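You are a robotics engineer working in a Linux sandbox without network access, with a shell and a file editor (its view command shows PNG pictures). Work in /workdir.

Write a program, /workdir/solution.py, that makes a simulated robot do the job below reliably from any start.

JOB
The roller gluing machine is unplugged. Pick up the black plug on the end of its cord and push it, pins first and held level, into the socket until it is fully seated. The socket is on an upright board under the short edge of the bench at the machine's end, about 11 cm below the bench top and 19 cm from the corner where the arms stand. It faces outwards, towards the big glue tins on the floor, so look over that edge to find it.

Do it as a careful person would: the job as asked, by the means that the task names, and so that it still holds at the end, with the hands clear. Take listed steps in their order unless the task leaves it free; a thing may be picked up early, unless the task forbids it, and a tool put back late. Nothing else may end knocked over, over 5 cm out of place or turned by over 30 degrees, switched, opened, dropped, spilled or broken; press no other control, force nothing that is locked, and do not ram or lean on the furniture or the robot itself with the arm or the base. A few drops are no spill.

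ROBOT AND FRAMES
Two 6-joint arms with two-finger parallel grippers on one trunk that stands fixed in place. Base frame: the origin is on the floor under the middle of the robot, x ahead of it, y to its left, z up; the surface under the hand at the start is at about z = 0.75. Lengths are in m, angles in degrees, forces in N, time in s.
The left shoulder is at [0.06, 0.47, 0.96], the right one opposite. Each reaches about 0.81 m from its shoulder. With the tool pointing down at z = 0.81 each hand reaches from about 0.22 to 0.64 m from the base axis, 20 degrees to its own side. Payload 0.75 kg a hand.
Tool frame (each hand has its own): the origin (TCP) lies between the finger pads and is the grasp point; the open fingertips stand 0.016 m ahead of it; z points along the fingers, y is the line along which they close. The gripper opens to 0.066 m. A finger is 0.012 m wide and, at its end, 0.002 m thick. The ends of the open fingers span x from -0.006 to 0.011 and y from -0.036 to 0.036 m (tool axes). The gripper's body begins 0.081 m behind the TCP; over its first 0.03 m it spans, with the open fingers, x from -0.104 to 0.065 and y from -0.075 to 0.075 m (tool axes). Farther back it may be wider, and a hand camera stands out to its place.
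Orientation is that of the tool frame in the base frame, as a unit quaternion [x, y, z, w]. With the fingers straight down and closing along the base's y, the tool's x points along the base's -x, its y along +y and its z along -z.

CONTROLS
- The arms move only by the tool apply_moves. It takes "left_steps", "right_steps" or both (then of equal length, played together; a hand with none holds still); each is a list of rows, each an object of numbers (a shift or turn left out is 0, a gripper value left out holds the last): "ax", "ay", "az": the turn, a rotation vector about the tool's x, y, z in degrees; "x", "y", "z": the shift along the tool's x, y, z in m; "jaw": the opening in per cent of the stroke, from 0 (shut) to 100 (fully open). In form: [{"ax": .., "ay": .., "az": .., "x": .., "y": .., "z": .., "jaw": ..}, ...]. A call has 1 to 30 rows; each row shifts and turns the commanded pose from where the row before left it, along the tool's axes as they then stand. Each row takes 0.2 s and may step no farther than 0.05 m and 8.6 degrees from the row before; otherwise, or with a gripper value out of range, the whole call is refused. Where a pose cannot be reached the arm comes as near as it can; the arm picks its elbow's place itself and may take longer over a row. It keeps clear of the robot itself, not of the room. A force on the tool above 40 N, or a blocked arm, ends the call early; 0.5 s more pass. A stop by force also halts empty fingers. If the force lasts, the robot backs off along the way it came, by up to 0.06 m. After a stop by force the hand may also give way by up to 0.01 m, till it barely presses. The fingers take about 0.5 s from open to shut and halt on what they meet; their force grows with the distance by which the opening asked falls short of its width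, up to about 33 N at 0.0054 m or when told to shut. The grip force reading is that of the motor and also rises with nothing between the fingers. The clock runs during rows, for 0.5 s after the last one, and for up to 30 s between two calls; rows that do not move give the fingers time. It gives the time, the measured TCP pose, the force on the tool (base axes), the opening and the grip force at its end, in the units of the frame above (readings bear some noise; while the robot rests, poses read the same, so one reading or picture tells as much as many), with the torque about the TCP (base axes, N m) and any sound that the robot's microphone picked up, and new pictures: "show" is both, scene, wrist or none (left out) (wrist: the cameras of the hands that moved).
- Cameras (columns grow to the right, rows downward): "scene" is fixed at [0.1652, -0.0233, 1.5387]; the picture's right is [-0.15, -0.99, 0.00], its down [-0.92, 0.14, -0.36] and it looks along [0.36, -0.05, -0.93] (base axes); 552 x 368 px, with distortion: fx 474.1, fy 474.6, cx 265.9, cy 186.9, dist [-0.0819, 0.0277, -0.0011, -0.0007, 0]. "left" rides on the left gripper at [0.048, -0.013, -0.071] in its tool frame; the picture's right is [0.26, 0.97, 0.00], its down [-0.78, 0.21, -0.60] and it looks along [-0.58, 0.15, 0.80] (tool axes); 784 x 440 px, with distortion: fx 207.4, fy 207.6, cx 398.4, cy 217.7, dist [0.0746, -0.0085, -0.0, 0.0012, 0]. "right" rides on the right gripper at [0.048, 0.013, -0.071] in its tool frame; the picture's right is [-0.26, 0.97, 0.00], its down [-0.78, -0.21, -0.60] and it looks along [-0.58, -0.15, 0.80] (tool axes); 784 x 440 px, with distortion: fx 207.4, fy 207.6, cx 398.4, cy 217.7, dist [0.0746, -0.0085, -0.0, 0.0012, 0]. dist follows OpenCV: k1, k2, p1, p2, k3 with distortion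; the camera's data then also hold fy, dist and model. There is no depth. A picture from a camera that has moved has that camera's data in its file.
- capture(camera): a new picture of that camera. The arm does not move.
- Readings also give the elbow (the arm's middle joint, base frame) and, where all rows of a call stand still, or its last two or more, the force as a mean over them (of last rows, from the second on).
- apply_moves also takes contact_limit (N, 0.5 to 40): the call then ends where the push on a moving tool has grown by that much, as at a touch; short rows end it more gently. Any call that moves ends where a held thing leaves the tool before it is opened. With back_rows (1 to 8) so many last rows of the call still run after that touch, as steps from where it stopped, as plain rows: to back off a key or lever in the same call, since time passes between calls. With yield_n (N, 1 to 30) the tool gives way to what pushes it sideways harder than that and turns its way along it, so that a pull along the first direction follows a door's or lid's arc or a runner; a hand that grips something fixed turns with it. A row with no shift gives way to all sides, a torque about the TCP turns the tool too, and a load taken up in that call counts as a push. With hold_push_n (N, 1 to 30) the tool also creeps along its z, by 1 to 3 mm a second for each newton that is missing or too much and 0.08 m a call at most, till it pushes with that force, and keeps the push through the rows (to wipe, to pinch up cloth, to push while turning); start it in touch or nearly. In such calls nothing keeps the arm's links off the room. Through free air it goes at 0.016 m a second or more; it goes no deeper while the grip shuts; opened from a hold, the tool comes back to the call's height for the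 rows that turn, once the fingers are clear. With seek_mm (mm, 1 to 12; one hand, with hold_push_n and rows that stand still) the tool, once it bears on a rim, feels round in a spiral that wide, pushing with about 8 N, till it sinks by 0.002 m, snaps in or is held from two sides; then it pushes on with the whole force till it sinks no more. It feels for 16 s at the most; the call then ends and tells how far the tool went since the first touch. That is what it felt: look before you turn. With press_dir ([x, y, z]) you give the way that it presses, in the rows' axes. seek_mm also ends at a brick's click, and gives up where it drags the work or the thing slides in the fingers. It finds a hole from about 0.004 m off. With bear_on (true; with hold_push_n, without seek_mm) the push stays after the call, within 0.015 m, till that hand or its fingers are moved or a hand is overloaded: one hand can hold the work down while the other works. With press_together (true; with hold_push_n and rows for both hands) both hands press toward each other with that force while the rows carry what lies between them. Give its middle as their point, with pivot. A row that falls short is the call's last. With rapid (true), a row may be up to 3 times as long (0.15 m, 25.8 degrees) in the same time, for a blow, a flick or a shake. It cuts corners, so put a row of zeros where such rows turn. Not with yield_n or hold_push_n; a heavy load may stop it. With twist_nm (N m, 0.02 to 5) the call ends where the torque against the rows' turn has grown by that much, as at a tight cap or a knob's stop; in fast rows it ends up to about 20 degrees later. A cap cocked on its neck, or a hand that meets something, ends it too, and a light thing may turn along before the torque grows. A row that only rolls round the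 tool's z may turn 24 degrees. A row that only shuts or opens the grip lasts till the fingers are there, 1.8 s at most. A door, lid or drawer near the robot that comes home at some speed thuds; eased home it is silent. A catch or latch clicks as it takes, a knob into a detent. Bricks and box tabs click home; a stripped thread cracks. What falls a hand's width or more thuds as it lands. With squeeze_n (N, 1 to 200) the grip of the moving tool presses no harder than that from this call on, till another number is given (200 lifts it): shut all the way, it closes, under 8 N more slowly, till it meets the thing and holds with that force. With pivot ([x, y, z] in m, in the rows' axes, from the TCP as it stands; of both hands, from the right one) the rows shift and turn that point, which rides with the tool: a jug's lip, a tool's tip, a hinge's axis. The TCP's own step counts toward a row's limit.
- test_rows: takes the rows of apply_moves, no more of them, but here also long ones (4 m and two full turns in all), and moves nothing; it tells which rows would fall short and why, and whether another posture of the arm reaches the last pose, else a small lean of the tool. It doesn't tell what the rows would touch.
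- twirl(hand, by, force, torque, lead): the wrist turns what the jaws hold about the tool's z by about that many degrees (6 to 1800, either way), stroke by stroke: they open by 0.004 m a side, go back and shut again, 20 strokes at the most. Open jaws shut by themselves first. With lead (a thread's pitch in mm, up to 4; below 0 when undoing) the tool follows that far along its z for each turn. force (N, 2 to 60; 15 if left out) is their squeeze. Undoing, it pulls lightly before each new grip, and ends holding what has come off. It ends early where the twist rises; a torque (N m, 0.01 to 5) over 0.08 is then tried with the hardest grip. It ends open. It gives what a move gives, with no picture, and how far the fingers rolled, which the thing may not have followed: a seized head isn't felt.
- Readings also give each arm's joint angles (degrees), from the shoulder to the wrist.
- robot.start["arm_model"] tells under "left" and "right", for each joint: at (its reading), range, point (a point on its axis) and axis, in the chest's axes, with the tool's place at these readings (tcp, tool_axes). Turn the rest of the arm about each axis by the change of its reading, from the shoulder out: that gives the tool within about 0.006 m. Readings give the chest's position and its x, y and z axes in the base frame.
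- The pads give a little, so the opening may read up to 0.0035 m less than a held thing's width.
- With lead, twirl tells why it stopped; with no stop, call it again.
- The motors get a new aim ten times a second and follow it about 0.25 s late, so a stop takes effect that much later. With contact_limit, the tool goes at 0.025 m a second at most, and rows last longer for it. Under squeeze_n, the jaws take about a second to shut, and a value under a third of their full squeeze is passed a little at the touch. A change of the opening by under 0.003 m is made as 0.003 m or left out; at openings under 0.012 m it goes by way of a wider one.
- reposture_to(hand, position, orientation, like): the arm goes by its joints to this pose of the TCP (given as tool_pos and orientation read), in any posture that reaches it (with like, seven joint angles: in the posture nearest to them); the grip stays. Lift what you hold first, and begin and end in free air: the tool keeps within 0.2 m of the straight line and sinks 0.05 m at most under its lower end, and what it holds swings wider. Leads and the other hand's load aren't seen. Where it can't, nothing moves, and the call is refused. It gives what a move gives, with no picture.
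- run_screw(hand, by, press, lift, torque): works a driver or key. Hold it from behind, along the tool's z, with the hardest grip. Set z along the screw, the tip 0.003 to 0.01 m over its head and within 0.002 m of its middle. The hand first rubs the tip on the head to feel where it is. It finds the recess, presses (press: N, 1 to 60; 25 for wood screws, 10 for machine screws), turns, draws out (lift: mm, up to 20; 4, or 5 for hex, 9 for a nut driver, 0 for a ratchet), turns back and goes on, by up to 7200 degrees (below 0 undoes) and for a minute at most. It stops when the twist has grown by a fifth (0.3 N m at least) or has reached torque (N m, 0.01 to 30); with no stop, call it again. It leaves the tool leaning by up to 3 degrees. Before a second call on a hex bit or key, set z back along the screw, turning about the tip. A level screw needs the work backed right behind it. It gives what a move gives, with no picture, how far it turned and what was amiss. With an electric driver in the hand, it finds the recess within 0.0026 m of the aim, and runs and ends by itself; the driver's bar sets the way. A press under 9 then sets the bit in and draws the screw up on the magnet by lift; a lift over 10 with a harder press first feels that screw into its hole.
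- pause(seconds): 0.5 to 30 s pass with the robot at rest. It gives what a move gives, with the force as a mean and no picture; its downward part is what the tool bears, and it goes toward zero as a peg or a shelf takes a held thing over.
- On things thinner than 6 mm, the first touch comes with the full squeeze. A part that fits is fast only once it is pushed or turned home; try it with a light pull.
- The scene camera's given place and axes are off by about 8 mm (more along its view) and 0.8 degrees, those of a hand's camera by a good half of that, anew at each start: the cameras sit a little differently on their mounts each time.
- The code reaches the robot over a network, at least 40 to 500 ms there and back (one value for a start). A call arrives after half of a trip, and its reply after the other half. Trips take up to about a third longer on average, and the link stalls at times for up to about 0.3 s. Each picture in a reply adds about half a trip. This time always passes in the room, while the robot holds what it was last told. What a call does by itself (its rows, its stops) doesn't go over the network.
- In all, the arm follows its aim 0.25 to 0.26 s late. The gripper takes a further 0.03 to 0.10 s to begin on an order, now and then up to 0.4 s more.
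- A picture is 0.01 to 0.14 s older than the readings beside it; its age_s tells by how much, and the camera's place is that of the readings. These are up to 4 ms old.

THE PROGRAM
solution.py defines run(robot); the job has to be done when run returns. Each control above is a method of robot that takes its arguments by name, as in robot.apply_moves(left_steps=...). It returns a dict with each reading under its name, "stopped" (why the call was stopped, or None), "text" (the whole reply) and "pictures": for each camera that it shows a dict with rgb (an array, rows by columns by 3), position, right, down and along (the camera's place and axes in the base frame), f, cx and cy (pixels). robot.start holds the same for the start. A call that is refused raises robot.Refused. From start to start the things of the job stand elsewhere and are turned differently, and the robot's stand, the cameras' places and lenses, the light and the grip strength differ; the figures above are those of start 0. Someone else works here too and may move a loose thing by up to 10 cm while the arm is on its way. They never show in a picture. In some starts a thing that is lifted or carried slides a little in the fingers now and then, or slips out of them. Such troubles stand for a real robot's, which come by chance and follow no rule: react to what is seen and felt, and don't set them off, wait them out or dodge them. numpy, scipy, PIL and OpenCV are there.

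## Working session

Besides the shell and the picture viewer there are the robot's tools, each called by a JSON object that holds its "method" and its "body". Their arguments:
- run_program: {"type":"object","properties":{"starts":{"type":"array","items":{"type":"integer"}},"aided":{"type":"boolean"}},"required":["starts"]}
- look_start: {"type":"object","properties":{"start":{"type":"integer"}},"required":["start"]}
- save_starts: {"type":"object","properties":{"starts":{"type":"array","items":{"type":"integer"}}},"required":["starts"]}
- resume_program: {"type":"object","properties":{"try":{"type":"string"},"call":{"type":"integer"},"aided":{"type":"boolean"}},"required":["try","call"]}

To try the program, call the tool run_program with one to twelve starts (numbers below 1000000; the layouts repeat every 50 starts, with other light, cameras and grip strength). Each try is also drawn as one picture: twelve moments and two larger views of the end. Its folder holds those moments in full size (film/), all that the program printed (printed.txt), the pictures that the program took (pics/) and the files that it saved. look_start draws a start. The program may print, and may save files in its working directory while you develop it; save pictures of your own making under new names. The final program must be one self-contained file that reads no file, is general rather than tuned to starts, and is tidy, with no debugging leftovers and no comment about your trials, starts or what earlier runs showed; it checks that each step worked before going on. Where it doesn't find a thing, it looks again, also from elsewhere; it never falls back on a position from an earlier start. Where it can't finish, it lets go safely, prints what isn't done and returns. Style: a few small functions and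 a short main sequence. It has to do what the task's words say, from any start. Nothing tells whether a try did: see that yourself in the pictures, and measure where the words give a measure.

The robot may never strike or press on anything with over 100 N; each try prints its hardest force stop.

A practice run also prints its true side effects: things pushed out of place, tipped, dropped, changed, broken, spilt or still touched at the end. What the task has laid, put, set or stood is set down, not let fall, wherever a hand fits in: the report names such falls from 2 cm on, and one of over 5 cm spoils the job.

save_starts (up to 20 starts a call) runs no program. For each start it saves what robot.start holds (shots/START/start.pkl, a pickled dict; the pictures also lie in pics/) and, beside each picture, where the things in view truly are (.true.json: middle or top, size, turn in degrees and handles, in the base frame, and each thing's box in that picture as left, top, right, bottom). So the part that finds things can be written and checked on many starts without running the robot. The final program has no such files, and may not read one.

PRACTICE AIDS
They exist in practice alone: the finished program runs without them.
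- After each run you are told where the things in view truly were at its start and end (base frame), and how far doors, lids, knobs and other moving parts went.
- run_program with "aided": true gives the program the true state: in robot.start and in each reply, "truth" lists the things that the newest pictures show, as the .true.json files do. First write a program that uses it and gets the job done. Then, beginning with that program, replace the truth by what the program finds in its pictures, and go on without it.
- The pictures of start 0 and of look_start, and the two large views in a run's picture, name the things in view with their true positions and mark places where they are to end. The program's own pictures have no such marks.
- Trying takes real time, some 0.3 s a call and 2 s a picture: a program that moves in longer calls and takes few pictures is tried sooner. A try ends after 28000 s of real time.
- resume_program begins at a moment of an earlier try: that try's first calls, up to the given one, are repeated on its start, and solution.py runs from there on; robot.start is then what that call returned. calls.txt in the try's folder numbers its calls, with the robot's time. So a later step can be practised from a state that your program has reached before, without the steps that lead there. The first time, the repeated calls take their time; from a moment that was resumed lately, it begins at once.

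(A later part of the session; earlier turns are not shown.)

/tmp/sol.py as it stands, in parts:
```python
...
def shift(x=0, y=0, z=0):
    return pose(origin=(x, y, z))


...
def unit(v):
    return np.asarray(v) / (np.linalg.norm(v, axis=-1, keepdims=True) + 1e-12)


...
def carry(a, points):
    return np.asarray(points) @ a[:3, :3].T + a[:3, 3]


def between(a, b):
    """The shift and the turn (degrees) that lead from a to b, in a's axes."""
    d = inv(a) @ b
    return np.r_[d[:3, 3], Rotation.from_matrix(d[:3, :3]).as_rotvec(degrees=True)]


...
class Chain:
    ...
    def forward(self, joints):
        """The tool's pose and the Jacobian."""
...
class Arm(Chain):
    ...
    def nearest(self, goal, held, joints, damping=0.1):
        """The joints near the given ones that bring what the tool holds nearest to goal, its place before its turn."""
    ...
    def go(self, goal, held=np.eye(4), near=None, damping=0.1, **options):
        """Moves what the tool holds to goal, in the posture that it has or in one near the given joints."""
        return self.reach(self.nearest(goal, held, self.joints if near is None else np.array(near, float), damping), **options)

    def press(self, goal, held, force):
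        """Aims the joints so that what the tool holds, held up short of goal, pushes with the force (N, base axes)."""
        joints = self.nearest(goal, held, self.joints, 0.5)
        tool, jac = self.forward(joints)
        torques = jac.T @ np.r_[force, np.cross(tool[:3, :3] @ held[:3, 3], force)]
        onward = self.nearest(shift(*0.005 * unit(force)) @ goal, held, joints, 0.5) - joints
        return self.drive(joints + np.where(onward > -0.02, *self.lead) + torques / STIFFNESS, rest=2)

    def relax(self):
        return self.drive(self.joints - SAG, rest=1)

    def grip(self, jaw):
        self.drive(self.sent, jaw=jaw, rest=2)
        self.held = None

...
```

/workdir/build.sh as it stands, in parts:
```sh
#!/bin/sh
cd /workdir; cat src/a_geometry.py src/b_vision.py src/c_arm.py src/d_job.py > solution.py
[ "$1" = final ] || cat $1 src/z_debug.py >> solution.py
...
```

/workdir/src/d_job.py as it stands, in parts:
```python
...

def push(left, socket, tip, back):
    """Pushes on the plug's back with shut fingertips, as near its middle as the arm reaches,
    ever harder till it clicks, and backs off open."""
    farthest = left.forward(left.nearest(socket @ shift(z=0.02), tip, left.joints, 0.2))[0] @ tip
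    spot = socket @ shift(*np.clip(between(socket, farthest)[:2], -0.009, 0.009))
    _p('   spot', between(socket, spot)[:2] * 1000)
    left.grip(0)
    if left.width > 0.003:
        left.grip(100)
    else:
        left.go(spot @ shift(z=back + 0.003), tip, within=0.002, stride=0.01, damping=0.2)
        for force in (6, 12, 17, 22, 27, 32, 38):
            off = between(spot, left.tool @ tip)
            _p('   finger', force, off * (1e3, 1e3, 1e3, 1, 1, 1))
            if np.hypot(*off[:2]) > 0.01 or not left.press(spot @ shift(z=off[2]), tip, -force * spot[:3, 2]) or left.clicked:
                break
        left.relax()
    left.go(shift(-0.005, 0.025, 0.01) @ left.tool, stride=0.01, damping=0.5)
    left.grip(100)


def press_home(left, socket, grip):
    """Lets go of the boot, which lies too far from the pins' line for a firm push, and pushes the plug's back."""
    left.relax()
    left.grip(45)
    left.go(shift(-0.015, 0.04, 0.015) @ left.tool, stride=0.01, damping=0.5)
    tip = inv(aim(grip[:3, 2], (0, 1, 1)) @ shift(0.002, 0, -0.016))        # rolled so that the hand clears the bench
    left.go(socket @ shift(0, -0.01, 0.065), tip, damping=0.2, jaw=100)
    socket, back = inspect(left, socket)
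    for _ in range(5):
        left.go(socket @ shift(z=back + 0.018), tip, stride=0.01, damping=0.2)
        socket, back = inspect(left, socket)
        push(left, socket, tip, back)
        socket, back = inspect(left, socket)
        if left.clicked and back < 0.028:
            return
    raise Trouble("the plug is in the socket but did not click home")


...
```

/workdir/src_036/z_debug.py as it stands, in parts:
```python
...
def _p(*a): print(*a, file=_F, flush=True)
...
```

```bash
cd /workdir && for s in 29 79; do echo == $s; grep -E "^   (tips|force|held|finger|spot)|TROUBLE|!!|push>press" runs/038_start$s/debug.txt | cut -c1-200 | sed 's/press_home>push>//' ; done
```

```text
== 29
   held [-0.5  0.4 -1.1  0.3 -0.6 -0.2]
   tips [ 11.3 -41.   60.9   4.9  -4.7  -1.3] T60/86
   tips [ -3.8 -10.   30.4   3.9  -3.7   0.5] T30/86
   tips [-0.2 -1.5 14.3  3.1 -2.4  0.8] T13/87
   tips [ 1.7  1.5  7.7  2.7 -1.9  0.6] T7/87
   tips [ 0.4  0.2  4.   2.5 -1.9  0.3] T3/88
   tips [-0.3  2.7  3.7  2.2 -1.8  0.3] T3/88
   tips [-2.4  2.8  1.9  2.2 -1.5  0.5] T1/88
   tips [ 1.1 -0.   2.1  1.9 -1.8  0.1] T1/88
   tips [-0.9  0.  -1.3  1.7 -0.8  0.3] T-2/88
   force 3
   tips [-0.2  0.2 -2.6  1.1 -1.6  0.2] T-3/89
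   force 5
   tips [-0.1  0.3 -5.7  0.8 -1.7  0.1] T-6/89
   force 7
   tips [ 0.   0.4 -9.2  0.5 -1.8  0.1] T-10/90
   tips 0.74 [ -0.8   0.9 -10.1  -0.8   0.3   1.7] T-10/92
   tips 0.74 [ -0.6   0.1 -10.3  -2.3   0.2   1.3] T-10/92
   spot [-5.4 -7.5]
   finger 6 [-0.6  0.6 35.3  1.6 -1.6 -0.7]
  c76 press left p[522.1  10.7 660.4] q[ 44.9  68.2  68.3   6.1  -2.9 -32.8] lag[ 0.8  0.3 -0.6  3.9 -0.4 -4. ] w0.0 F[-10.1   9.2   6. ] {'rest': 2}
   finger 12 [-1.5 -0.5 33.4  1.2 -1.4 -0.9]
  c77 press left p[524.9   7.8 663.9] q[ 44.9  68.3  67.5   3.   -2.7 -29.4] lag[ 1.9 -0.  -0.5  2.9 -1.2 -3.3] w0.0 F[-16.2  19.9  12.6] {'rest': 2}
   finger 17 [ 1.  -4.2 30.2  0.6 -1.6 -1. ]
  !! 78 press>drive stopped in row 3 (left hand): the force on the tool passed its limit at 40 N (the readings are from after the stop); the commanded pose is now the measured one None
  c78 press left p[527.1   7.4 663.6] q[ 44.7  68.7  66.9   1.2  -2.5 -27.4] lag[0. 0. 0. 0. 0. 0.] w0.0 F[-20.8  29.4  13. ] {'rest': 2}
   tips 0.79 [  0.1   0.2 -14.9  -0.7  -0.1   0.9] T-15/90
   tips 0.74 [  0.3  -0.1 -14.7  -1.3  -0.2   0.6] T-15/90
   spot [-6.4 -8.8]
   finger 6 [-0.7 -0.6 30.3  0.2 -0.6 -1.6]
  c88 press left p[524.2   6.5 661.9] q[ 44.8  68.7  67.3  -8.3  -3.2 -19.2] lag[ 0.9  0.4 -0.4 -1.6 -0.3  2. ] w0.0 F[-12.4  21.9  10.9] {'rest': 2}
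   finger 12 [ 0.7 -0.8 29.   0.5 -0.7 -1.5]
  c89 press left p[525.3   5.9 663. ] q[ 44.8  68.7  66.8 -12.6  -2.5 -14.7] lag[ 2.1  0.1 -0.9  4.4 -0.7 -4.2] w0.0 F[-13.4  31.4  13. ] {'rest': 2}
   finger 17 [ 1.7 -1.8 28.3  0.5 -0.9 -1.2]
  c90 press left p[525.4   5.9 663.2] q[ 44.9  68.7  66.9  -4.8  -2.6 -22.5] lag[ 2.8 -0.2 -1.5 -7.9 -0.8  8. ] w0.0 F[-10.9  29.9  10.2] {'rest': 2}
   finger 22 [ 1.9 -2.1 28.3  0.6 -1.1 -1.4]
  !! 91 press>drive stopped in row 2 (left hand): the force on the tool passed its limit at 40 N (the readings are from after the stop); the commanded pose is now the measured one None
  c91 press left p[526.4   6.8 663.1] q[ 44.7  68.7  66.8  -8.2  -2.4 -19.1] lag[0. 0. 0. 0. 0. 0.] w0.0 F[ 1.2 -2.2 -1.3] {'rest': 2}
   tips 0.76 [ -0.1   0.3 -14.7  -0.7  -0.1   1.1] T-15/90
   tips 0.75 [  0.3   0.1 -15.6  -1.4  -0.2   0.7] T-15/90
   spot [-6.  -8.2]
   finger 6 [ 0.9 -0.9 30.8  0.4 -1.  -0.9]
  c100 press left p[522.8   6.1 661.9] q[ 44.9  68.6  67.3  -9.5  -2.5 -17.6] lag[ 0.8  0.5 -0.6 -0.5 -0.2  0.5] w0.0 F[-7.  15.8  7.8] {'rest': 2}
   finger 12 [-0.6 -1.1 28.9  0.3 -0.8 -0.9]
  c101 press left p[525.    5.6 662.7] q[ 44.8  68.8  66.7 -11.2  -2.3 -15.9] lag[ 2.   0.1 -0.9  1.7 -0.8 -1.7] w0.0 F[-14.7  31.7  12.5] {'rest': 2}
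   finger 17 [ 1.6 -2.  28.3  0.1 -0.9 -1. ]
  !! 102 press>drive stopped in row 2 (left hand): the force on the tool passed its limit at 40 N (the readings are from after the stop); the commanded pose is now the measured one Non
  c102 press left p[526.8   6.2 662.9] q[ 44.7  68.9  66.5  -7.8  -2.2 -19.4] lag[0. 0. 0. 0. 0. 0.] w0.0 F[-0.2  1.2 -1.5] {'rest': 2}
   tips 0.78 [ -0.4  -0.  -15.3  -0.7   0.3   1. ] T-16/90
   tips 0.75 [  0.3  -0.  -16.   -1.3  -0.1   0.7] T-16/90
   spot [-6.5 -9. ]
   finger 6 [-0.3  0.6 30.2  0.5 -1.  -0.7]
  c111 press left p[520.6   5.2 661.1] q[ 45.2  68.6  67.3  -2.8  -2.1 -24. ] lag[ 0.6  0.6 -0.7 -1.6 -0.3  1.4] w0.0 F[-7.5 11.   4.4] {'rest': 2}
   finger 12 [-2.5  0.6 28.2  0.5 -0.9 -0.6]
  c112 press left p[521.8   5.  662.2] q[ 45.2  68.5  67.1  -2.5  -2.  -24.2] lag[ 1.8  0.4 -1.5 -0.4 -0.5  0.2] w0.0 F[-15.8  25.4   9.2] {'rest': 2}
   finger 17 [-1.3 -0.5 27.9  0.4 -0.9 -0.7]
  !! 113 press>drive stopped in row 3 (left hand): the force on the tool passed its limit at 40 N (the readings are from after the stop); the commanded pose is now the measured one Non
  c113 press left p[523.1   5.3 662.4] q[ 45.1  68.6  66.9   0.7  -2.  -27.7] lag[0. 0. 0. 0. 0. 0.] w0.0 F[-20.5  32.6  11.8] {'rest': 2}
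   tips 0.79 [ -0.4   0.1 -15.1  -0.8   0.1   1.1] T-16/90
   tips 0.75 [ -0.1  -0.  -15.9  -1.5   0.2   0.8] T-16/90
   spot [-6.3 -8.7]
   finger 6 [ 0.8  0.3 29.8  0.2 -0.5 -0.5]
  c123 press left p[521.7   5.  660.4] q[ 45.   68.8  66.9 -16.3  -2.1 -10.9] lag[ 1.   0.3 -0.6 -1.6  0.1  1.8] w0.0 F[-6.3 16.3 10.2] {'rest': 2}
   finger 12 [-0.8  1.2 28.2  0.  -0.2 -0.7]
  c124 press left p[523.3   4.8 660.7] q[ 44.9  69.   66.4 -19.5  -1.8  -7.6] lag[ 2.1 -0.1 -0.9  3.3 -0.6 -3.1] w0.0 F[-8.4 31.  13.6] {'rest': 2}
   finger 17 [ 0.8  0.9 27.9 -0.  -0.3 -0.7]
  c125 press left p[523.4   4.6 660.9] q[ 45.   69.   66.3 -15.5  -1.7 -11.6] lag[ 2.9 -0.4 -1.3 -4.  -1.1  4. ] w0.0 F[-9.6 35.4 11.8] {'rest': 2}
   finger 22 [ 0.9  0.7 27.7  0.1 -0.4 -0.7]
  !! 126 press>drive stopped in row 3 (left hand): the force on the tool passed its limit at 40 N (the readings are from after the stop); the commanded pose is now the measured one Non
  c126 press left p[524.6   4.7 661.5] q[ 44.9  69.   66.1 -19.8  -1.5  -7. ] lag[0. 0. 0. 0. 0. 0.] w0.0 F[-8.9 37.  11.9] {'rest': 2}
   tips 0.78 [ -0.2   0.  -16.3  -1.1   0.2   1.1] T-17/90
== 79
   held [ 0.9 -0.5 -1.8  0.3 -1.  -0.7]
   tips [ 13.5 -44.5  60.    4.1  -2.6   0.7] T59/86
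   tips [ -0.1 -16.1  27.5   2.3  -2.6   1. ] T26/87
   tips [-1.9 -3.5 12.4  2.4 -1.   1.1] T12/88
   tips [-1.   0.7  6.2  1.8 -0.2  1.4] T5/88
   tips [ 0.9  0.9  4.   1.5 -0.6  0.9] T3/89
   tips [ 0.1 -0.8  1.2  1.2 -0.7  0.9] T0/89
   tips [0.8 0.2 0.1 1.9 0.6 1.5] T-1/88
   force 3
   tips [-0.4 -0.4 -1.9  4.6  2.8  2.6] T-3/85
   force 5
   tips [-0.2 -0.3 -1.9  5.4  3.1  2.7] T-3/84
   force 7
   tips [-0.2 -0.2 -1.9  5.6  3.2  2.7] T-3/84
   tips [  4.4 -47.1  55.1  -4.3  -9.5  -4.5] T54/96
   tips [  1.2 -14.   33.4   0.9  -3.1  -1.3] T32/90
   tips [-1.8 -5.  12.   1.  -2.1 -0.9] T12/90
   tips [-3.8  1.7  6.6  2.1 -0.6  0.1] T6/88
   tips [-0.8 -0.   3.3  1.3 -0.6  0.2] T2/89
   tips [-1.3  0.4  0.4  0.2 -0.8 -0.3] T-1/90
   force 3
   tips [-1.1 -0.9 -0.8  0.4 -0.5 -0.4] T-2/90
   force 5
   tips [-0.5 -0.3 -3.3  0.6 -0.8 -0.4] T-4/89
   force 7
   tips [-0.4  0.2 -5.7 -0.1 -1.1  0. ] T-6/90
   force 9
   tips [-0.3  0.2 -6.6 -0.2 -1.3  0.1] T-7/90
   force 11
   tips [-0.7  0.3 -8.7 -0.4 -0.4  0.3] T-9/91
   force 13
   tips [ -0.2   0.2 -11.7  -0.6  -0.9   0.2] T-12/91
   tips 0.79 [ -0.8   0.5 -11.6  -0.7   0.3   1.2] T-12/91
   tips 0.78 [ -0.5   0.1 -12.2  -1.7   0.2   1. ] T-12/91
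   spot [-5.7 -8.1]
   finger 6 [ 1.4 -0.4 33.6 -0.3 -0.3 -0. ]
  c90 press left p[525.4   9.5 662.5] q[ 44.1  68.5  68.2 -22.5  -5.   -4.2] lag[ 0.7  0.2 -0.2 -1.7 -0.5  1.2] w0.0 F[-4.2 13.1  8.2] {'rest': 2}
   finger 12 [ 0.7 -2.1 30.8 -0.6 -0.3 -0.1]
  c91 press left p[529.    8.5 665.1] q[ 44.   68.6  67.4 -25.4  -4.6  -1.4] lag[ 2.1 -0.  -0.5  2.6 -1.1 -3. ] w0.0 F[-7.9 28.2 14. ] {'rest': 2}
   finger 17 [ 4.2 -4.8 29.5 -0.8 -0.4 -0.3]
  c92 press left p[529.3   8.3 665.3] q[ 44.   68.6  67.3 -26.2  -4.4  -0.8] lag[ 3.  -0.3 -1.2  0.6 -1.3 -0.7] w0.0 F[-7.1 35.3 14.5] {'rest': 2}
   finger 22 [ 4.5 -5.  29.3 -0.6 -0.2 -0.4]
  !! 93 press>drive stopped in row 3 (left hand): the force on the tool passed its limit at 40 N (the readings are from after the stop); the commanded pose is now the measured one None
  c93 press left p[530.9   8.5 665.8] q[ 43.9  68.7  66.9 -26.1  -4.1  -1.1] lag[0. 0. 0. 0. 0. 0.] w0.0 F[-9.1 37.6 13.6] {'rest': 2}
   tips 0.81 [  0.1   0.1 -15.1  -0.6  -0.1   1.1] T-15/90
   tips 0.8 [ -0.   -0.3 -14.9  -1.    0.    0.6] T-15/90
   spot [-6.1 -8.9]
   finger 6 [ 0.1 -0.  30.9 -0.4  0.1  0.2]
  c103 press left p[524.    6.7 662.6] q[ 44.3  68.6  67.7 -27.7  -4.6   1.2] lag[ 0.9  0.5 -0.4  1.5 -0.3 -1.5] w0.0 F[-4.4 14.8 10. ] {'rest': 2}
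   finger 12 [ 0.  -1.7 28.2 -0.3  0.3  0.1]
  c104 press left p[526.5   6.4 662.7] q[ 44.3  68.9  67.1 -26.7  -4.2   0.5] lag[ 2.1 -0.  -0.9 -1.1 -0.8  0.8] w0.0 F[-6.7 29.7 14.1] {'rest': 2}
   finger 17 [ 2.6 -1.9 27.8 -0.4 -0.1  0. ]
  c105 press left p[526.5   6.3 662.8] q[ 44.3  68.9  67.  -26.7  -4.2   0.5] lag[ 2.9 -0.4 -1.4 -0.1 -0.9 -0.2] w0.0 F[-3.7 27.7  9.9] {'rest': 2}
   finger 22 [ 2.6 -2.  27.7 -0.4 -0.1  0. ]
  c106 press left p[526.5   6.1 663. ] q[ 44.3  68.9  67.  -24.4  -4.1  -1.7] lag[ 3.7 -0.7 -1.8 -2.4 -1.4  2.1] w0.0 F[-3.2 31.5  8.2] {'rest': 2}
   finger 27 [ 2.6 -2.2 27.5 -0.4 -0.2 -0. ]
  !! 107 press>drive stopped in row 3 (left hand): the force on the tool passed its limit at 40 N (the readings are from after the stop); the commanded pose is now the measured one Non
  c107 press left p[529.3   7.  664.2] q[ 44.2  68.9  66.9 -19.8  -4.2  -6.6] lag[0. 0. 0. 0. 0. 0.] w0.0 F[-6.6 39.9 11. ] {'rest': 2}
   tips 0.79 [ -0.2  -0.3 -14.8  -0.6  -0.2   0.7] T-15/90
   tips 0.8 [ -0.2  -0.1 -15.2  -0.8  -0.1   0.7] T-15/90
   spot [-6.5 -9. ]
   finger 6 [-1.6  0.2 30.2  0.   0.4  0.3]
  c118 press left p[521.6   6.1 662. ] q[ 44.6  68.5  67.8 -31.2  -3.8   4.4] lag[ 0.8  0.8 -1.1 -2.5 -0.1  2.3] w0.0 F[-2.9 17.  11.6] {'rest': 2}
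   finger 12 [-2.2 -0.6 28.6 -0.1  0.3  0.2]
  c119 press left p[523.2   5.4 662.9] q[ 44.6  68.6  67.2 -33.1  -3.3   6.2] lag[ 1.9  0.4 -1.3  2.  -1.1 -1.9] w0.0 F[-3.2 26.2 15.6] {'rest': 2}
   finger 17 [-0.6 -1.5 27.8  0.1  0.3  0.1]
  c120 press left p[523.7   5.3 663.4] q[ 44.5  68.6  67.2 -33.2  -3.5   6.4] lag[ 2.8  0.1 -2.   0.2 -1.  -0.1] w0.0 F[-2.5 31.8 14.3] {'rest': 2}
   finger 22 [-0.1 -2.  27.6 -0.1  0.3  0.1]
  c121 press left p[523.8   5.4 663.1] q[ 44.5  68.6  67.  -37.3  -3.2  10.6] lag[ 3.6 -0.4 -2.2  4.1 -1.7 -4.1] w0.0 F[-1.6 36.7 14.2] {'rest': 2}
   finger 27 [-0.  -1.7 27.7  0.1  0.2  0.3]
  !! 122 press>drive stopped in row 2 (left hand): the force on the tool passed its limit at 40 N (the readings are from after the stop); the commanded pose is now the measured one Non
  c122 press left p[525.3   6.  663.3] q[ 44.4  68.7  66.9 -35.2  -3.1   8.2] lag[0. 0. 0. 0. 0. 0.] w0.0 F[ 2.8 -6.3 -4.8] {'rest': 2}
   tips 0.8 [ -0.   -0.1 -16.   -0.6  -0.3   0.9] T-16/90
   tips 0.79 [ -0.1  -0.1 -15.9  -1.4  -0.1   0.7] T-16/90
   spot [-6.5 -9. ]
   finger 6 [-0.3  0.1 31.3  0.1 -0.2  0.8]
  c132 press left p[520.6   5.  662.5] q[ 44.7  68.4  67.3 -44.1  -2.7  17.1] lag[ 0.6  0.7 -1.   1.4 -0.3 -1.7] w0.0 F[-1.3 10.5  9.4] {'rest': 2}
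   finger 12 [-3.5 -0.3 28.2  0.2  0.4  0.7]
  c133 press left p[524.2   4.8 663.1] q[ 44.6  68.7  66.7 -36.9  -2.6  10.3] lag[ 1.9  0.3 -1.5 -7.2 -0.7  6.7] w0.0 F[-0.8 23.5 14.8] {'rest': 2}
   finger 17 [ 0.2 -1.1 27.8 -0.2 -0.2  0.4]
  c134 press left p[524.8   4.7 663.9] q[ 44.6  68.6  66.6 -35.8  -2.6   9. ] lag[ 2.8 -0.  -1.8 -1.3 -1.1  1.1] w0.0 F[-1.9 31.7 16.7] {'rest': 2}
   finger 22 [ 0.8 -1.9 27.6 -0.2 -0.1  0.2]
  !! 135 press>drive stopped in row 3 (left hand): the force on the tool passed its limit at 40 N (the readings are from after the stop); the commanded pose is now the measured one Non
  c135 press left p[526.4   5.7 663.6] q[ 44.5  68.8  66.4 -35.5  -2.5   8.5] lag[0. 0. 0. 0. 0. 0.] w0.0 F[-3.6 37.  16.7] {'rest': 2}
   tips 0.79 [ -0.3  -0.1 -15.7  -0.7  -0.2   1. ] T-17/90
   tips 0.78 [ -0.1  -0.3 -16.4  -1.3  -0.1   0.9] T-17/90
   spot [-6.5 -9. ]
   finger 6 [-1.1 -0.7 28.1  0.2  0.3  0.7]
  c144 press left p[522.8   4.7 662.6] q[ 44.7  68.6  66.9 -33.6  -2.5   7.3] lag[ 0.8  0.8 -1.  -5.6 -0.1  5.2] w0.0 F[-1.6 16.  12.1] {'rest': 2}
   finger 12 [-0.6 -0.9 27.3  0.   0.1  0.6]
  c145 press left p[524.7   4.3 663.8] q[ 44.8  68.7  66.5 -30.3  -2.1   4.2] lag[ 1.9  0.3 -1.2 -3.4 -0.8  3. ] w0.0 F[-2.4 26.5 14.7] {'rest': 2}
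   finger 17 [ 1.3 -2.1 26.8  0.  -0.2  0.5]
  c146 press left p[525.4   4.2 664.5] q[ 44.8  68.7  66.3 -30.1  -1.8   3.5] lag[ 2.8 -0.  -1.5 -0.3 -1.1  0.5] w0.0 F[-3.7 34.  15.6] {'rest': 2}
   finger 22 [ 2.  -2.8 26.7  0.4  0.   0.2]
  !! 147 press>drive stopped in row 2 (left hand): the force on the tool passed its limit at 40 N (the readings are from after the stop); the commanded pose is now the measured one Non
  c147 press left p[526.7   5.2 664.3] q[ 44.7  68.7  66.1 -27.8  -1.6   1.1] lag[0. 0. 0. 0. 0. 0.] w0.0 F[0.2 2.5 1.7] {'rest': 2}
   tips 0.8 [ -0.2  -0.3 -16.3  -0.7  -0.2   0.8] T-17/90
```

```bash
cd /workdir && for s in 037_start79 038_start179 038_start229 038_start9 038_start17; do echo == $s; grep -E "^   (finger|spot)|TROUBLE|!!|push>press|tips 0" runs/$s/debug.txt | cut -c1-200 | sed 's/press_home>push>//; s/{.rest.: 2}//' | awk '/finger/{f=$0; next} /press left/{print substr(f,4,40), $0; next} {print}' | cut -c1-190; done
```

```text
== 037_start79
c3 t8 #0 find_socket>look tips 0.90 at [451.7 159.  743.1] [  95.4   33.  -112.9] d [ 0.5 -0.2  7.3 -0.1 -0.   0.2] (0.3s) 
c6 t13 #5 fetch_and_start>find_plug>look tips 0.92 at [ 489.8 -284.9  886.7] [ 44.6  -0.  159.8] d [ 0.6  1.3 -0.2  0.1 -0.1 -0.1] (0.3s) 
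c9 t20 #8 fetch_and_start>pick_up>hover>look tips 0.92 at [ 546.6 -244.2  841. ] [ 25.7   0.5 160.2] d [ 0.8  1.2  0.1  0.1 -0.1 -0.1] (0.3s) 
c11 t22 #10 fetch_and_start>pick_up>hover>look tips 0.92 at [ 549.2 -244.   809. ] [ 25.6  -0.4 158.8] d [ 0.5  1.   0.3  0.1 -0.1 -0.1] (0.3s) 
c22 t40 #12 fetch_and_start>hand_over>look tips 0.90 at [439.9 -35.7 866.2] [ 119.3   42.8 -135.7] d [ 0.7 -0.2  7.3 -0.1 -0.   0.2] (0.3s) 
   tips 0.75 [-0.8  0.5 -4.4 -1.5  0.3  1.5] T-8/92
   tips 0.78 [-0.7  0.4 -7.6 -1.7  0.5  1.7] T-8/92
   spot [-6.3 -8.8]
finger 6 [-0.7  1.1 38.3  2.6 -1.4  1.2]   c75 press left p[521.1  10.7 661.5] q[ 45.   67.9  67.7  49.1  -0.2 -75.8] lag[ 0.7  0.2 -0.6  0.3 -0.2 -0.4] w0.0 F[-4.   3.2  7.3] 
finger 12 [-2.5  0.4 35.7  2.7 -0.9  1.    c76 press left p[523.    9.7 663.8] q[ 44.9  67.9  67.3  42.9  -0.2 -69.5] lag[ 1.9  0.1 -1.2  6.2 -0.1 -6.3] w0.0 F[-6.7  9.4 14.7] 
finger 17 [-0.7 -2.  34.5  2.3 -1.1  0.8   c77 press left p[524.9   7.6 665.4] q[ 44.9  68.1  66.7  46.7  -0.3 -73.4] lag[ 2.8 -0.4 -1.1 -3.9 -0.6  3.9] w0.0 F[-8.2 13.8 19.1] 
finger 22 [ 1.1 -3.7 32.2  2.  -1.   0.4   c78 press left p[525.2   7.1 665.4] q[ 44.9  68.1  66.5  31.3  -0.2 -57.6] lag[  3.7  -0.6  -1.9  15.4  -0.  -15.7] w0.0 F[-10.4  18.5  22.8] 
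finger 27 [ 1.4 -3.7 31.6  1.7 -1.3  0.6   c79 press left p[529.5   7.4 666.7] q[ 44.8  68.4  66.   46.3  -0.8 -72.8] lag[  4.7  -1.2  -1.6 -15.2  -0.9  15.1] w0.0 F[-8.4 21.4 22.4] 
finger 32 [ 5.8 -5.3 31.7  1.5 -1.6 -0.2   c80 press left p[530.3   7.1 666.8] q[ 44.6  68.5  65.6  47.4  -0.2 -74. ] lag[ 5.6 -1.7 -1.7 -1.2 -0.   1.2] w0.0 F[-4.7 21.8 18.6] 
finger 38 [ 6.5 -5.3 31.3  1.5 -1.4  0.1   c81 press left p[533.2   7.2 668.9] q[ 44.3  68.5  65.1  36.    0.3 -62.6] lag[  6.8  -2.1  -1.8  11.4  -0.4 -11.4] w0.0 F[-1.1 22.7 16. ] 
   tips 0.78 [ -0.5   0.1 -10.3  -1.    0.1   1.3] T-11/92
   tips 0.79 [ -0.3   0.2 -10.4  -1.6   0.4   1.6] T-11/92
   spot [-6.2 -8.7]
finger 6 [ 1.  -0.6 34.7  2.  -1.5  0.5]   c90 press left p[523.3   7.9 663.2] q[ 45.1  68.2  66.9  52.2  -0.7 -78.1] lag[ 0.9  0.3 -0.2 -7.9 -0.2  7.7] w0.0 F[-5.8  4.3 11.1] 
finger 12 [ 0.  -1.7 32.7  2.  -1.3  0.5   c91 press left p[524.5   6.5 664.7] q[  45.    68.2   66.4   86.1   -0.3 -112. ] lag[  1.9   0.   -0.7 -34.   -0.1  33.8] w0.0 F[-8.4  9.2 15.8] 
finger 17 [ 1.1 -3.2 31.1  1.8 -1.2  0.7   c92 press left p[524.5   5.3 664.6] q[ 44.6  68.4  65.6  47.1   1.9 -73.3] lag[  2.9  -0.4  -0.7  38.8  -0.2 -38.9] w0.0 F[-6.9 14.8 18.6] 
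finger 22 [ 0.6 -2.9 29.8  1.7 -0.2  1.8   c93 press left p[526.    4.2 665.4] q[ 44.8  68.6  65.5  53.7   0.8 -79.9] lag[ 3.7 -0.8 -1.4 -6.6 -0.5  6.6] w0.0 F[-2.  16.8 14.9] 
finger 27 [ 2.2 -3.9 28.6  1.5 -0.5  1.    c94 press left p[526.5   3.7 665.8] q[ 44.8  68.6  65.3  51.8   0.9 -77.8] lag[ 4.6 -1.1 -1.7  2.  -0.5 -2. ] w0.0 F[-4.4 20.1 21.1] 
finger 32 [ 2.7 -4.3 28.   1.4 -0.6  1.    c95 press left p[528.7   2.2 668.2] q[ 44.8  68.7  64.8  49.6   0.8 -75.5] lag[ 5.5 -1.5 -1.8  2.2 -0.3 -2.4] w0.0 F[-0.2 20.4 17.2] 
  !! 96 press>drive None snap []
finger 38 [ 4.8 -6.8 26.3  1.  -0.7  0.7   c96 press left p[532.5  -6.3 678. ] q[ 45.2  68.6  63.5  23.4   0.2 -49.3] lag[  6.1  -1.7  -1.2  26.1   0.1 -26.3] w0.0 F[ 7.4 17.7 10.5] 
   tips 0.81 [ -0.1  -0.3 -18.6  -1.1   0.3   1. ] T-19/90
== 038_start179
c3 t8 #0 find_socket>look tips 0.87 at [456.1 168.3 752.1] [  95.4   32.8 -112.6] d [ 8.4 -0.5 -3.7 -0.1  0.1  0.6] (0.3s) 
c6 t13 #5 fetch_and_start>find_plug>look tips 0.92 at [ 521.3 -275.4  887.1] [ 44.8   0.  159.9] d [-4.4 -1.4  2.6  0.   0.   0. ] (0.3s) 
c9 t21 #8 fetch_and_start>pick_up>hover>look tips 0.92 at [ 553.3 -244.3  840.8] [ 25.4   2.1 159.8] d [-4.8 -1.3  2.7  0.1  0.  -0.1] (0.3s) 
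c11 t24 #10 fetch_and_start>pick_up>hover>look tips 0.92 at [ 556.1 -241.7  809.3] [ 25.7  -0.1 158.6] d [-5.  -1.4  2.8  0.  -0.   0. ] (0.3s) 
c18 t38 #12 fetch_and_start>hand_over>look tips 0.87 at [447.7 -32.9 875.7] [ 119.3   41.6 -135.8] d [ 8.2 -0.7 -3.4 -0.1  0.1  0.6] (0.3s) 
   tips 0.78 [ -1.    0.5 -10.5  -0.6   0.1   1.5] T-10/92
   tips 0.77 [-1.   0.1 -9.8 -1.3  0.   1.4] T-10/92
   spot [-5. -7.]
finger 6 [ 0.3  0.3 36.8  1.9 -0.1  2.4]   c96 press left p[523.1   9.3 661.6] q[  43.9   68.3   66.8   86.     3.  -113.1] lag[ 0.6 -0.1 -0.1  1.2 -0.2 -1.6] w0.0 F[-1.7  7.  11.1] 
finger 12 [-2.  -1.2 32.5  1.8  0.   2.1   c97 press left p[527.    6.5 664.8] q[  43.9   68.5   65.7   82.8    2.9 -109.7] lag[ 2.  -0.4 -0.4  3.3  0.  -3.6] w0.0 F[-1.9 13.5 17. ] 
finger 17 [ 1.7 -4.5 29.3  1.3 -0.2  1.7   c98 press left p[528.8   5.1 665.9] q[  44.    68.7   65.2   82.4    2.6 -109.2] lag[ 3.  -0.6 -0.9  0.5  0.4 -0.7] w0.0 F[-0.5 18.4 19.1] 
finger 22 [ 3.5 -5.7 27.7  1.1 -0.4  1.4   c99 press left p[529.5   4.1 666.5] q[  44.1   68.8   64.8   77.7    2.4 -104.6] lag[ 3.8 -0.9 -1.2  4.8  0.7 -4.8] w0.0 F[-0.5 21.6 19.8] 
finger 27 [ 4.2 -6.3 26.7  1.2 -0.3  1.1   c100 press left p[531.2   2.2 668.2] q[  44.    69.    64.2   73.8    2.6 -100.6] lag[ 4.8 -1.4 -1.2  4.1  0.5 -4.2] w0.0 F[ 1.6 20.7 15.8] 
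finger 32 [ 5.7 -8.  24.6  0.9 -0.3  1.1   c101 press left p[531.7   1.8 668.7] q[  44.    69.    64.1   76.8    2.5 -103.8] lag[ 5.8 -1.6 -1.9 -2.8  0.3  3.1] w0.0 F[ 3.7 26.8 17.4] 
   tips 0.78 [  0.1  -0.9 -16.6  -1.    0.4   0.6] T-17/90
   tips 0.77 [  0.5  -0.8 -17.7  -1.1   0.4   0. ] T-17/90
   spot [-5.1 -7.2]
finger 6 [-0.6  1.6 29.3  2.1 -0.4  2. ]   c110 press left p[520.5   2.5 658.3] q[  44.7   69.3   65.3   74.5    2.4 -100.3] lag[ 0.5 -0.3 -0.2  3.  -0.2 -3.4] w0.0 F[-2.   4.9  9.3] 
finger 12 [-3.9  1.6 25.9  2.2 -0.3  1.9   c111 press left p[525.4   1.8 662.2] q[  44.7   69.3   64.7   75.4    1.7 -101.1] lag[ 1.8 -0.4 -0.8 -0.9  0.4  0.6] w0.0 F[-3.2 12.4 16.4] 
finger 17 [ 1.  -2.6 24.7  1.8 -0.8  1.1   c112 press left p[525.5   1.5 662.3] q[ 44.7  69.3  64.5  67.1   1.9 -93. ] lag[ 2.8 -0.8 -1.1  8.3  0.1 -8.4] w0.0 F[-1.6 14.9 15.8] 
  !! 113 press>drive None snap []
finger 22 [ 1.1 -2.7 24.4  1.9 -0.7  1.2   c113 press left p[525.5   0.3 662.9] q[ 44.8  69.4  64.4  70.5   1.7 -96.2] lag[ 3.6 -1.2 -1.4 -3.3  0.1  3.2] w0.0 F[ 0.2 18.1 16.2] 
   tips 0.8 [ -0.1  -0.6 -18.8  -0.5   0.1   0.5] T-19/90
== 038_start229
c3 t8 #0 find_socket>look tips 0.91 at [447.2 166.7 738. ] [  95.9   33.1 -113.3] d [-6.1 -0.4  3.9  0.  -0.   0. ] (0.3s) 
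c6 t14 #5 fetch_and_start>find_plug>look tips 0.91 at [ 516.2 -312.6  884.7] [ 44.8  -0.3 160.3] d [ 1.9 -3.8  3.   0.2  0.1 -0.2] (0.4s) 
c9 t21 #8 fetch_and_start>pick_up>hover>look tips 0.91 at [ 550.  -249.8  836.2] [ 24.6  -1.3 157.5] d [ 2.2 -3.5  2.9  0.1  0.1 -0.1] (0.3s) 
c11 t24 #10 fetch_and_start>pick_up>hover>look tips 0.91 at [ 551.5 -247.9  807.4] [ 25.1  -1.3 159.1] d [ 2.  -3.4  2.9  0.1  0.1 -0.1] (0.3s) 
c20 t42 #12 fetch_and_start>hand_over>look tips 0.91 at [431.3 -33.6 865.8] [ 119.7   42.2 -135.9] d [-6.1 -0.4  4.1  0.  -0.   0. ] (0.3s) 
   tips 0.75 [-0.9  0.9 -9.4 -0.7  0.1  1.4] T-10/92
   tips 0.76 [-0.7  0.4 -9.5 -1.8  0.1  1.4] T-10/92
   spot [-5.8 -8. ]
finger 6 [ 0.3 -0.4 36.2  1.8 -1.1  0.2]   c73 press left p[521.    8.4 661.2] q[ 45.   68.1  67.   33.6   0.4 -60.1] lag[  0.8   0.2  -0.2  18.1  -0.5 -18.2] w0.0 F[-10.1   5.2   9.5] 
finger 12 [-3.   0.1 33.6  1.9 -0.7  0.7   c74 press left p[524.    7.3 664.4] q[ 45.   68.1  66.9  32.4  -0.5 -58.7] lag[ 1.9  0.1 -1.   1.1 -0.6 -1.4] w0.0 F[-8.2  9.4 12.3] 
finger 17 [ 0.1 -3.4 32.2  1.2 -1.2 -0.1   c75 press left p[524.7   5.8 665.7] q[ 45.   68.1  66.5  49.1  -0.4 -75.5] lag[  2.8  -0.2  -1.1 -16.8  -0.7  16.8] w0.0 F[-11.2  12.9  14.3] 
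finger 22 [ 0.6 -4.7 30.6  1.2 -1.  -0.2   c76 press left p[524.9   5.3 665.9] q[ 44.9  68.2  66.   30.4   0.7 -56.7] lag[  3.7  -0.5  -1.6  18.7  -0.6 -18.8] w0.0 F[-14.3  17.9  18.1] 
finger 27 [ 0.6 -4.8 30.1  1.2 -0.8  0.4   c77 press left p[525.2   5.3 665.9] q[ 44.9  68.2  66.   23.4   0.7 -49.6] lag[ 4.5 -0.8 -1.9  6.9 -1.4 -7.2] w0.0 F[-12.5  20.   17.6] 
finger 32 [ 1.  -4.9 30.1  1.2 -1.   0.5   c78 press left p[527.6   5.5 667.4] q[ 44.8  68.3  65.9  30.5   0.1 -56.9] lag[ 5.4 -1.3 -2.2 -7.2 -1.4  7.2] w0.0 F[-15.8  22.6  19.9] 
finger 38 [ 3.4 -6.6 30.1  0.9 -1.  -0.2   c79 press left p[533.3   5.5 671.5] q[ 44.5  68.2  65.2   3.4   0.2 -29.6] lag[  6.7  -1.7  -1.9  27.   -1.2 -27.3] w0.0 F[-9.1 22.4 16.4] 
   tips 0.8 [  0.2   0.2 -12.   -1.1  -0.    1.5] T-13/91
   tips 0.79 [ -0.1  -0.  -12.5  -1.7   0.2   0.9] T-13/91
   spot [-6.2 -8.5]
finger 6 [-1.2  0.5 33.9  1.6 -1.5  0.4]   c88 press left p[520.7   6.2 661.7] q[ 45.3  68.3  67.   25.3  -0.6 -51.8] lag[ 0.7  0.3 -0.7  6.3 -0.4 -6.6] w0.0 F[-5.2  4.3  6.8] 
finger 12 [-2.8 -0.4 31.5  1.6 -1.1  0.1   c89 press left p[524.    5.3 664.2] q[ 45.1  68.3  66.5  26.2  -0.6 -52.4] lag[ 2.   0.1 -1.  -1.  -0.8  0.5] w0.0 F[-13.2  12.6  17.4] 
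finger 17 [ 0.5 -3.1 30.3  1.  -1.5 -0.1   c90 press left p[524.4   4.3 664.4] q[ 45.2  68.5  66.2  23.9  -0.7 -50.6] lag[ 2.8 -0.3 -1.4  2.  -0.7 -2. ] w0.0 F[-14.6  14.3  17.9] 
finger 22 [ 0.8 -3.3 29.2  1.1 -1.2 -0.4   c91 press left p[525.1   3.4 664.7] q[ 45.2  68.6  65.9  23.   -0.7 -49.4] lag[ 3.6 -0.7 -1.6  0.9 -0.9 -1.2] w0.0 F[-15.7  17.1  18. ] 
  !! 92 press>drive None snap []
finger 27 [ 1.5 -3.7 28.3  0.9 -1.3 -0.4   c92 press left p[527.5   0.5 668.2] q[ 45.2  68.7  65.3  30.1  -0.8 -56.6] lag[ 4.4 -1.  -1.5 -7.3 -1.   7.1] w0.0 F[-14.5  17.9  16.1] 
   tips 0.79 [ -0.1  -0.3 -17.4  -0.9   0.1   0.9] T-18/90
== 038_start9
c3 t8 #0 find_socket>look tips 0.86 at [448.3 169.5 750.4] [  95.9   32.9 -113.2] d [ 2.9  4.7 -4.  -0.1 -0.   0.2] (0.3s) 
c6 t12 #5 fetch_and_start>find_plug>look tips 0.92 at [ 472.7 -183.8  886. ] [ 44.8  -0.4 159.9] d [ 2.2  1.7  1.2  0.2 -0.  -0.1] (0.3s) 
c9 t19 #8 fetch_and_start>pick_up>hover>look tips 0.92 at [ 525.6 -132.6  839. ] [   6.4    0.1 -179.5] d [ 2.2  1.7  1.   0.1 -0.  -0.1] (0.3s) 
c11 t21 #10 fetch_and_start>pick_up>hover>look tips 0.92 at [ 528.7 -132.2  814.3] [  5.5  -1.5 176.9] d [ 2.2  1.7  0.9  0.2 -0.  -0.1] (0.3s) 
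c20 t35 #12 fetch_and_start>hand_over>look tips 0.89 at [410.6 -51.7 881.9] [ 114.5   41.3 -136.5] d [ 3.1  5.  -3.9 -0.1  0.   0.2] (0.3s) 
   tips 0.7 [-0.9  1.  -8.8 -0.3 -0.   1.3] T-8/92
   tips 0.74 [-0.4  0.3 -9.  -1.8 -0.7  1.5] T-8/92
   spot [-7.4 -9. ]
finger 6 [ 0.1  1.3 37.1  3.2 -1.3  1.9]   c79 press left p[505.1  -0.4 652.8] q[ 46.   68.8  66.4  45.    2.9 -81.1] lag[ 1.1  0.2 -0.2  2.4 -0.4 -2.4] w0.0 F[-5.3  6.6 12.4] 
finger 12 [-0.1  0.4 35.4  3.3 -1.1  1.6   c80 press left p[505.3  -1.8 652.1] q[ 46.   69.1  65.9  41.    3.1 -77.1] lag[ 2.3 -0.2 -0.3  4.3 -0.5 -4.2] w0.0 F[-7.3 11.6 16.1] 
finger 17 [ 0.2  1.  34.   3.3 -1.1  1.6   c81 press left p[504.1  -7.9 654.4] q[ 46.5  69.3  65.1  37.8   3.  -73.8] lag[ 2.8 -0.5 -0.1  3.5 -0.6 -3.4] w0.0 F[-9.4 13.9 16. ] 
finger 22 [-0.3 -1.7 27.8  3.  -0.8  1.2   c82 press left p[503.4  -9.3 653.8] q[ 46.9  69.5  65.2  33.2   2.  -68.8] lag[ 4.  -0.6 -0.1  5.  -0.7 -4.9] w0.0 F[ 0.6 15.   9.2] 
finger 27 [-0.7 -1.2 26.4  2.9 -1.3  0.7   c83 press left p[503.7 -10.7 654.5] q[ 47.   69.6  65.1  37.3   1.5 -72.7] lag[ 5.  -0.8 -1.4 -3.9 -0.6  3.9] w0.0 F[-9.1 18.6 18.9] 
finger 32 [-0.1 -2.1 25.   2.5 -1.5  0.4   c84 press left p[504.4 -11.5 654.3] q[ 47.1  69.8  64.7  32.8   1.5 -67.8] lag[ 5.9 -1.2 -1.4  4.7 -0.5 -4.9] w0.0 F[-8.6 20.2 19.6] 
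  !! 85 press>drive None snap []
finger 38 [ 0.7 -1.9 24.3  2.4 -1.8  0.4   c85 press left p[505.5 -12.2 654.8] q[ 47.   69.9  64.4  31.2   1.4 -66.4] lag[ 7.  -1.5 -1.8  1.7 -0.6 -1.6] w0.0 F[-5.4 22.4 16.5] 
   tips 0.78 [ -0.1  -0.3 -18.7  -0.7   0.4   0.7] T-18/90
== 038_start17
c3 t9 #0 find_socket>look tips 0.89 at [449.2 170.5 745.8] [  96.1   32.9 -113.6] d [-0.7  2.4 -2.8  0.  -0.1  0. ] (0.3s) 
c6 t15 #5 fetch_and_start>find_plug>look tips 0.92 at [ 346.5 -136.   891.8] [ 45.2  -0.3 159.9] d [-4.1 -0.4  0.3  0.2 -0.  -0.4] (0.4s) 
c9 t23 #8 fetch_and_start>pick_up>hover>look tips 0.92 at [390.7 -76.  844.3] [100.9   0.8 160.9] d [-4.3 -0.6  0.2  0.2  0.  -0.3] (0.3s) 
c11 t26 #10 fetch_and_start>pick_up>hover>look tips 0.92 at [392.7 -75.3 816.4] [100.9  -0.4 162. ] d [-3.9 -0.3  0.1  0.2 -0.  -0.4] (0.3s) 
c18 t38 #12 fetch_and_start>hand_over>look tips 0.91 at [390.2  20.5 874.6] [ 104.8   29.5 -129.4] d [-0.5  2.3 -2.9 -0.  -0.1  0. ] (0.3s) 
   tips 0.72 [  0.    0.7 -12.2  -0.2  -0.7   0.5] T-12/91
   tips 0.74 [ -0.8   0.4 -12.1  -0.3   0.2   0.9] T-12/91
   spot [ 0. -0.]
finger 6 [ 0.5  0.6 34.5  1.3  1.3  2.6]   c71 press left p[430.   59.8 652.4] q[  44.6   57.5   92.9  127.2   11.9 -158.9] lag[ 0.7  0.3 -0.4  0.2  0.9 -0.2] w0.0 F[-4.  10.9  9.4] 
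finger 12 [-0.3 -0.3 31.6  1.2  1.4  2.4   c72 press left p[432.4  57.2 654. ] q[  44.6   57.6   92.2  125.8   11.7 -157.3] lag[ 1.7 -0.  -0.6  2.3  1.4 -2.2] w0.0 F[-6.4 21.5 12.8] 
  !! 73 press>drive None snap []
finger 17 [ 2.  -1.9 28.8  1.   1.3  2.4   c73 press left p[436.8  52.8 657.3] q[  44.6   57.7   91.2  125.4   11.7 -156.7] lag[ 2.6 -0.3 -0.6  1.4  1.5 -1.3] w0.0 F[-5.  25.8 12.2] 
   tips 0.74 [  0.   -0.4 -18.3  -0.9   1.1   1. ] T-19/90
```

```bash
cd /workdir && python - <<'E'
p='src/d_job.py'; s=open(p).read()
old=s[s.index('def push('):s.index('def press_home(')]
new='''def push(left, socket, tip, back):
    """Pushes on the plug's back with shut fingertips, as near its middle as the arm reaches and towards its pins,
    ever harder till it clicks, and backs off open."""
    farthest = left.forward(left.nearest(socket @ shift(z=0.025), tip, left.joints, 0.2))[0] @ tip
    spot = socket @ shift(*np.clip(between(socket, farthest)[:2], -0.009, 0.009))
    way = unit(carry(socket, (0, 0, -0.008)) - carry(spot, (0, 0, back)))
    _p('   spot', between(socket, spot)[:2] * 1000)
    left.grip(0)
    if left.width > 0.003:
        left.grip(100)
    else:
        left.go(spot @ shift(z=back + 0.003), tip, within=0.002, stride=0.01, damping=0.2)
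        for force in (6, 12, 17, 22, 27, 32, 38):
            off = between(spot, left.tool @ tip)
            _p('   finger', force, off * (1e3, 1e3, 1e3, 1, 1, 1))
            if np.hypot(*off[:2]) > 0.01 or not left.press(spot @ shift(z=off[2]), tip, force * way) or left.clicked:
                break
        left.relax()
    left.go(shift(-0.005, 0.025, 0.01) @ left.tool, stride=0.01, damping=0.5)
    left.grip(100)


'''
s=s.replace(old,new)
open(p,'w').write(s)
E
./build.sh; cat > dev/push.sh <<'E'
for d in runs/$1_start*; do echo == $d; grep -E "^   (finger|spot|tips 0)|TROUBLE|!!|push>press" $d/debug.txt | sed 's/press_home>push>//; s/{.rest.: 2}//; s/lag.*F\[/F[/' | awk '/finger/{f=$0; next} /press left/{print substr(f,4,42), $0; next} {print}' | cut -c1-150; done
E
```

```text
(no output)
```

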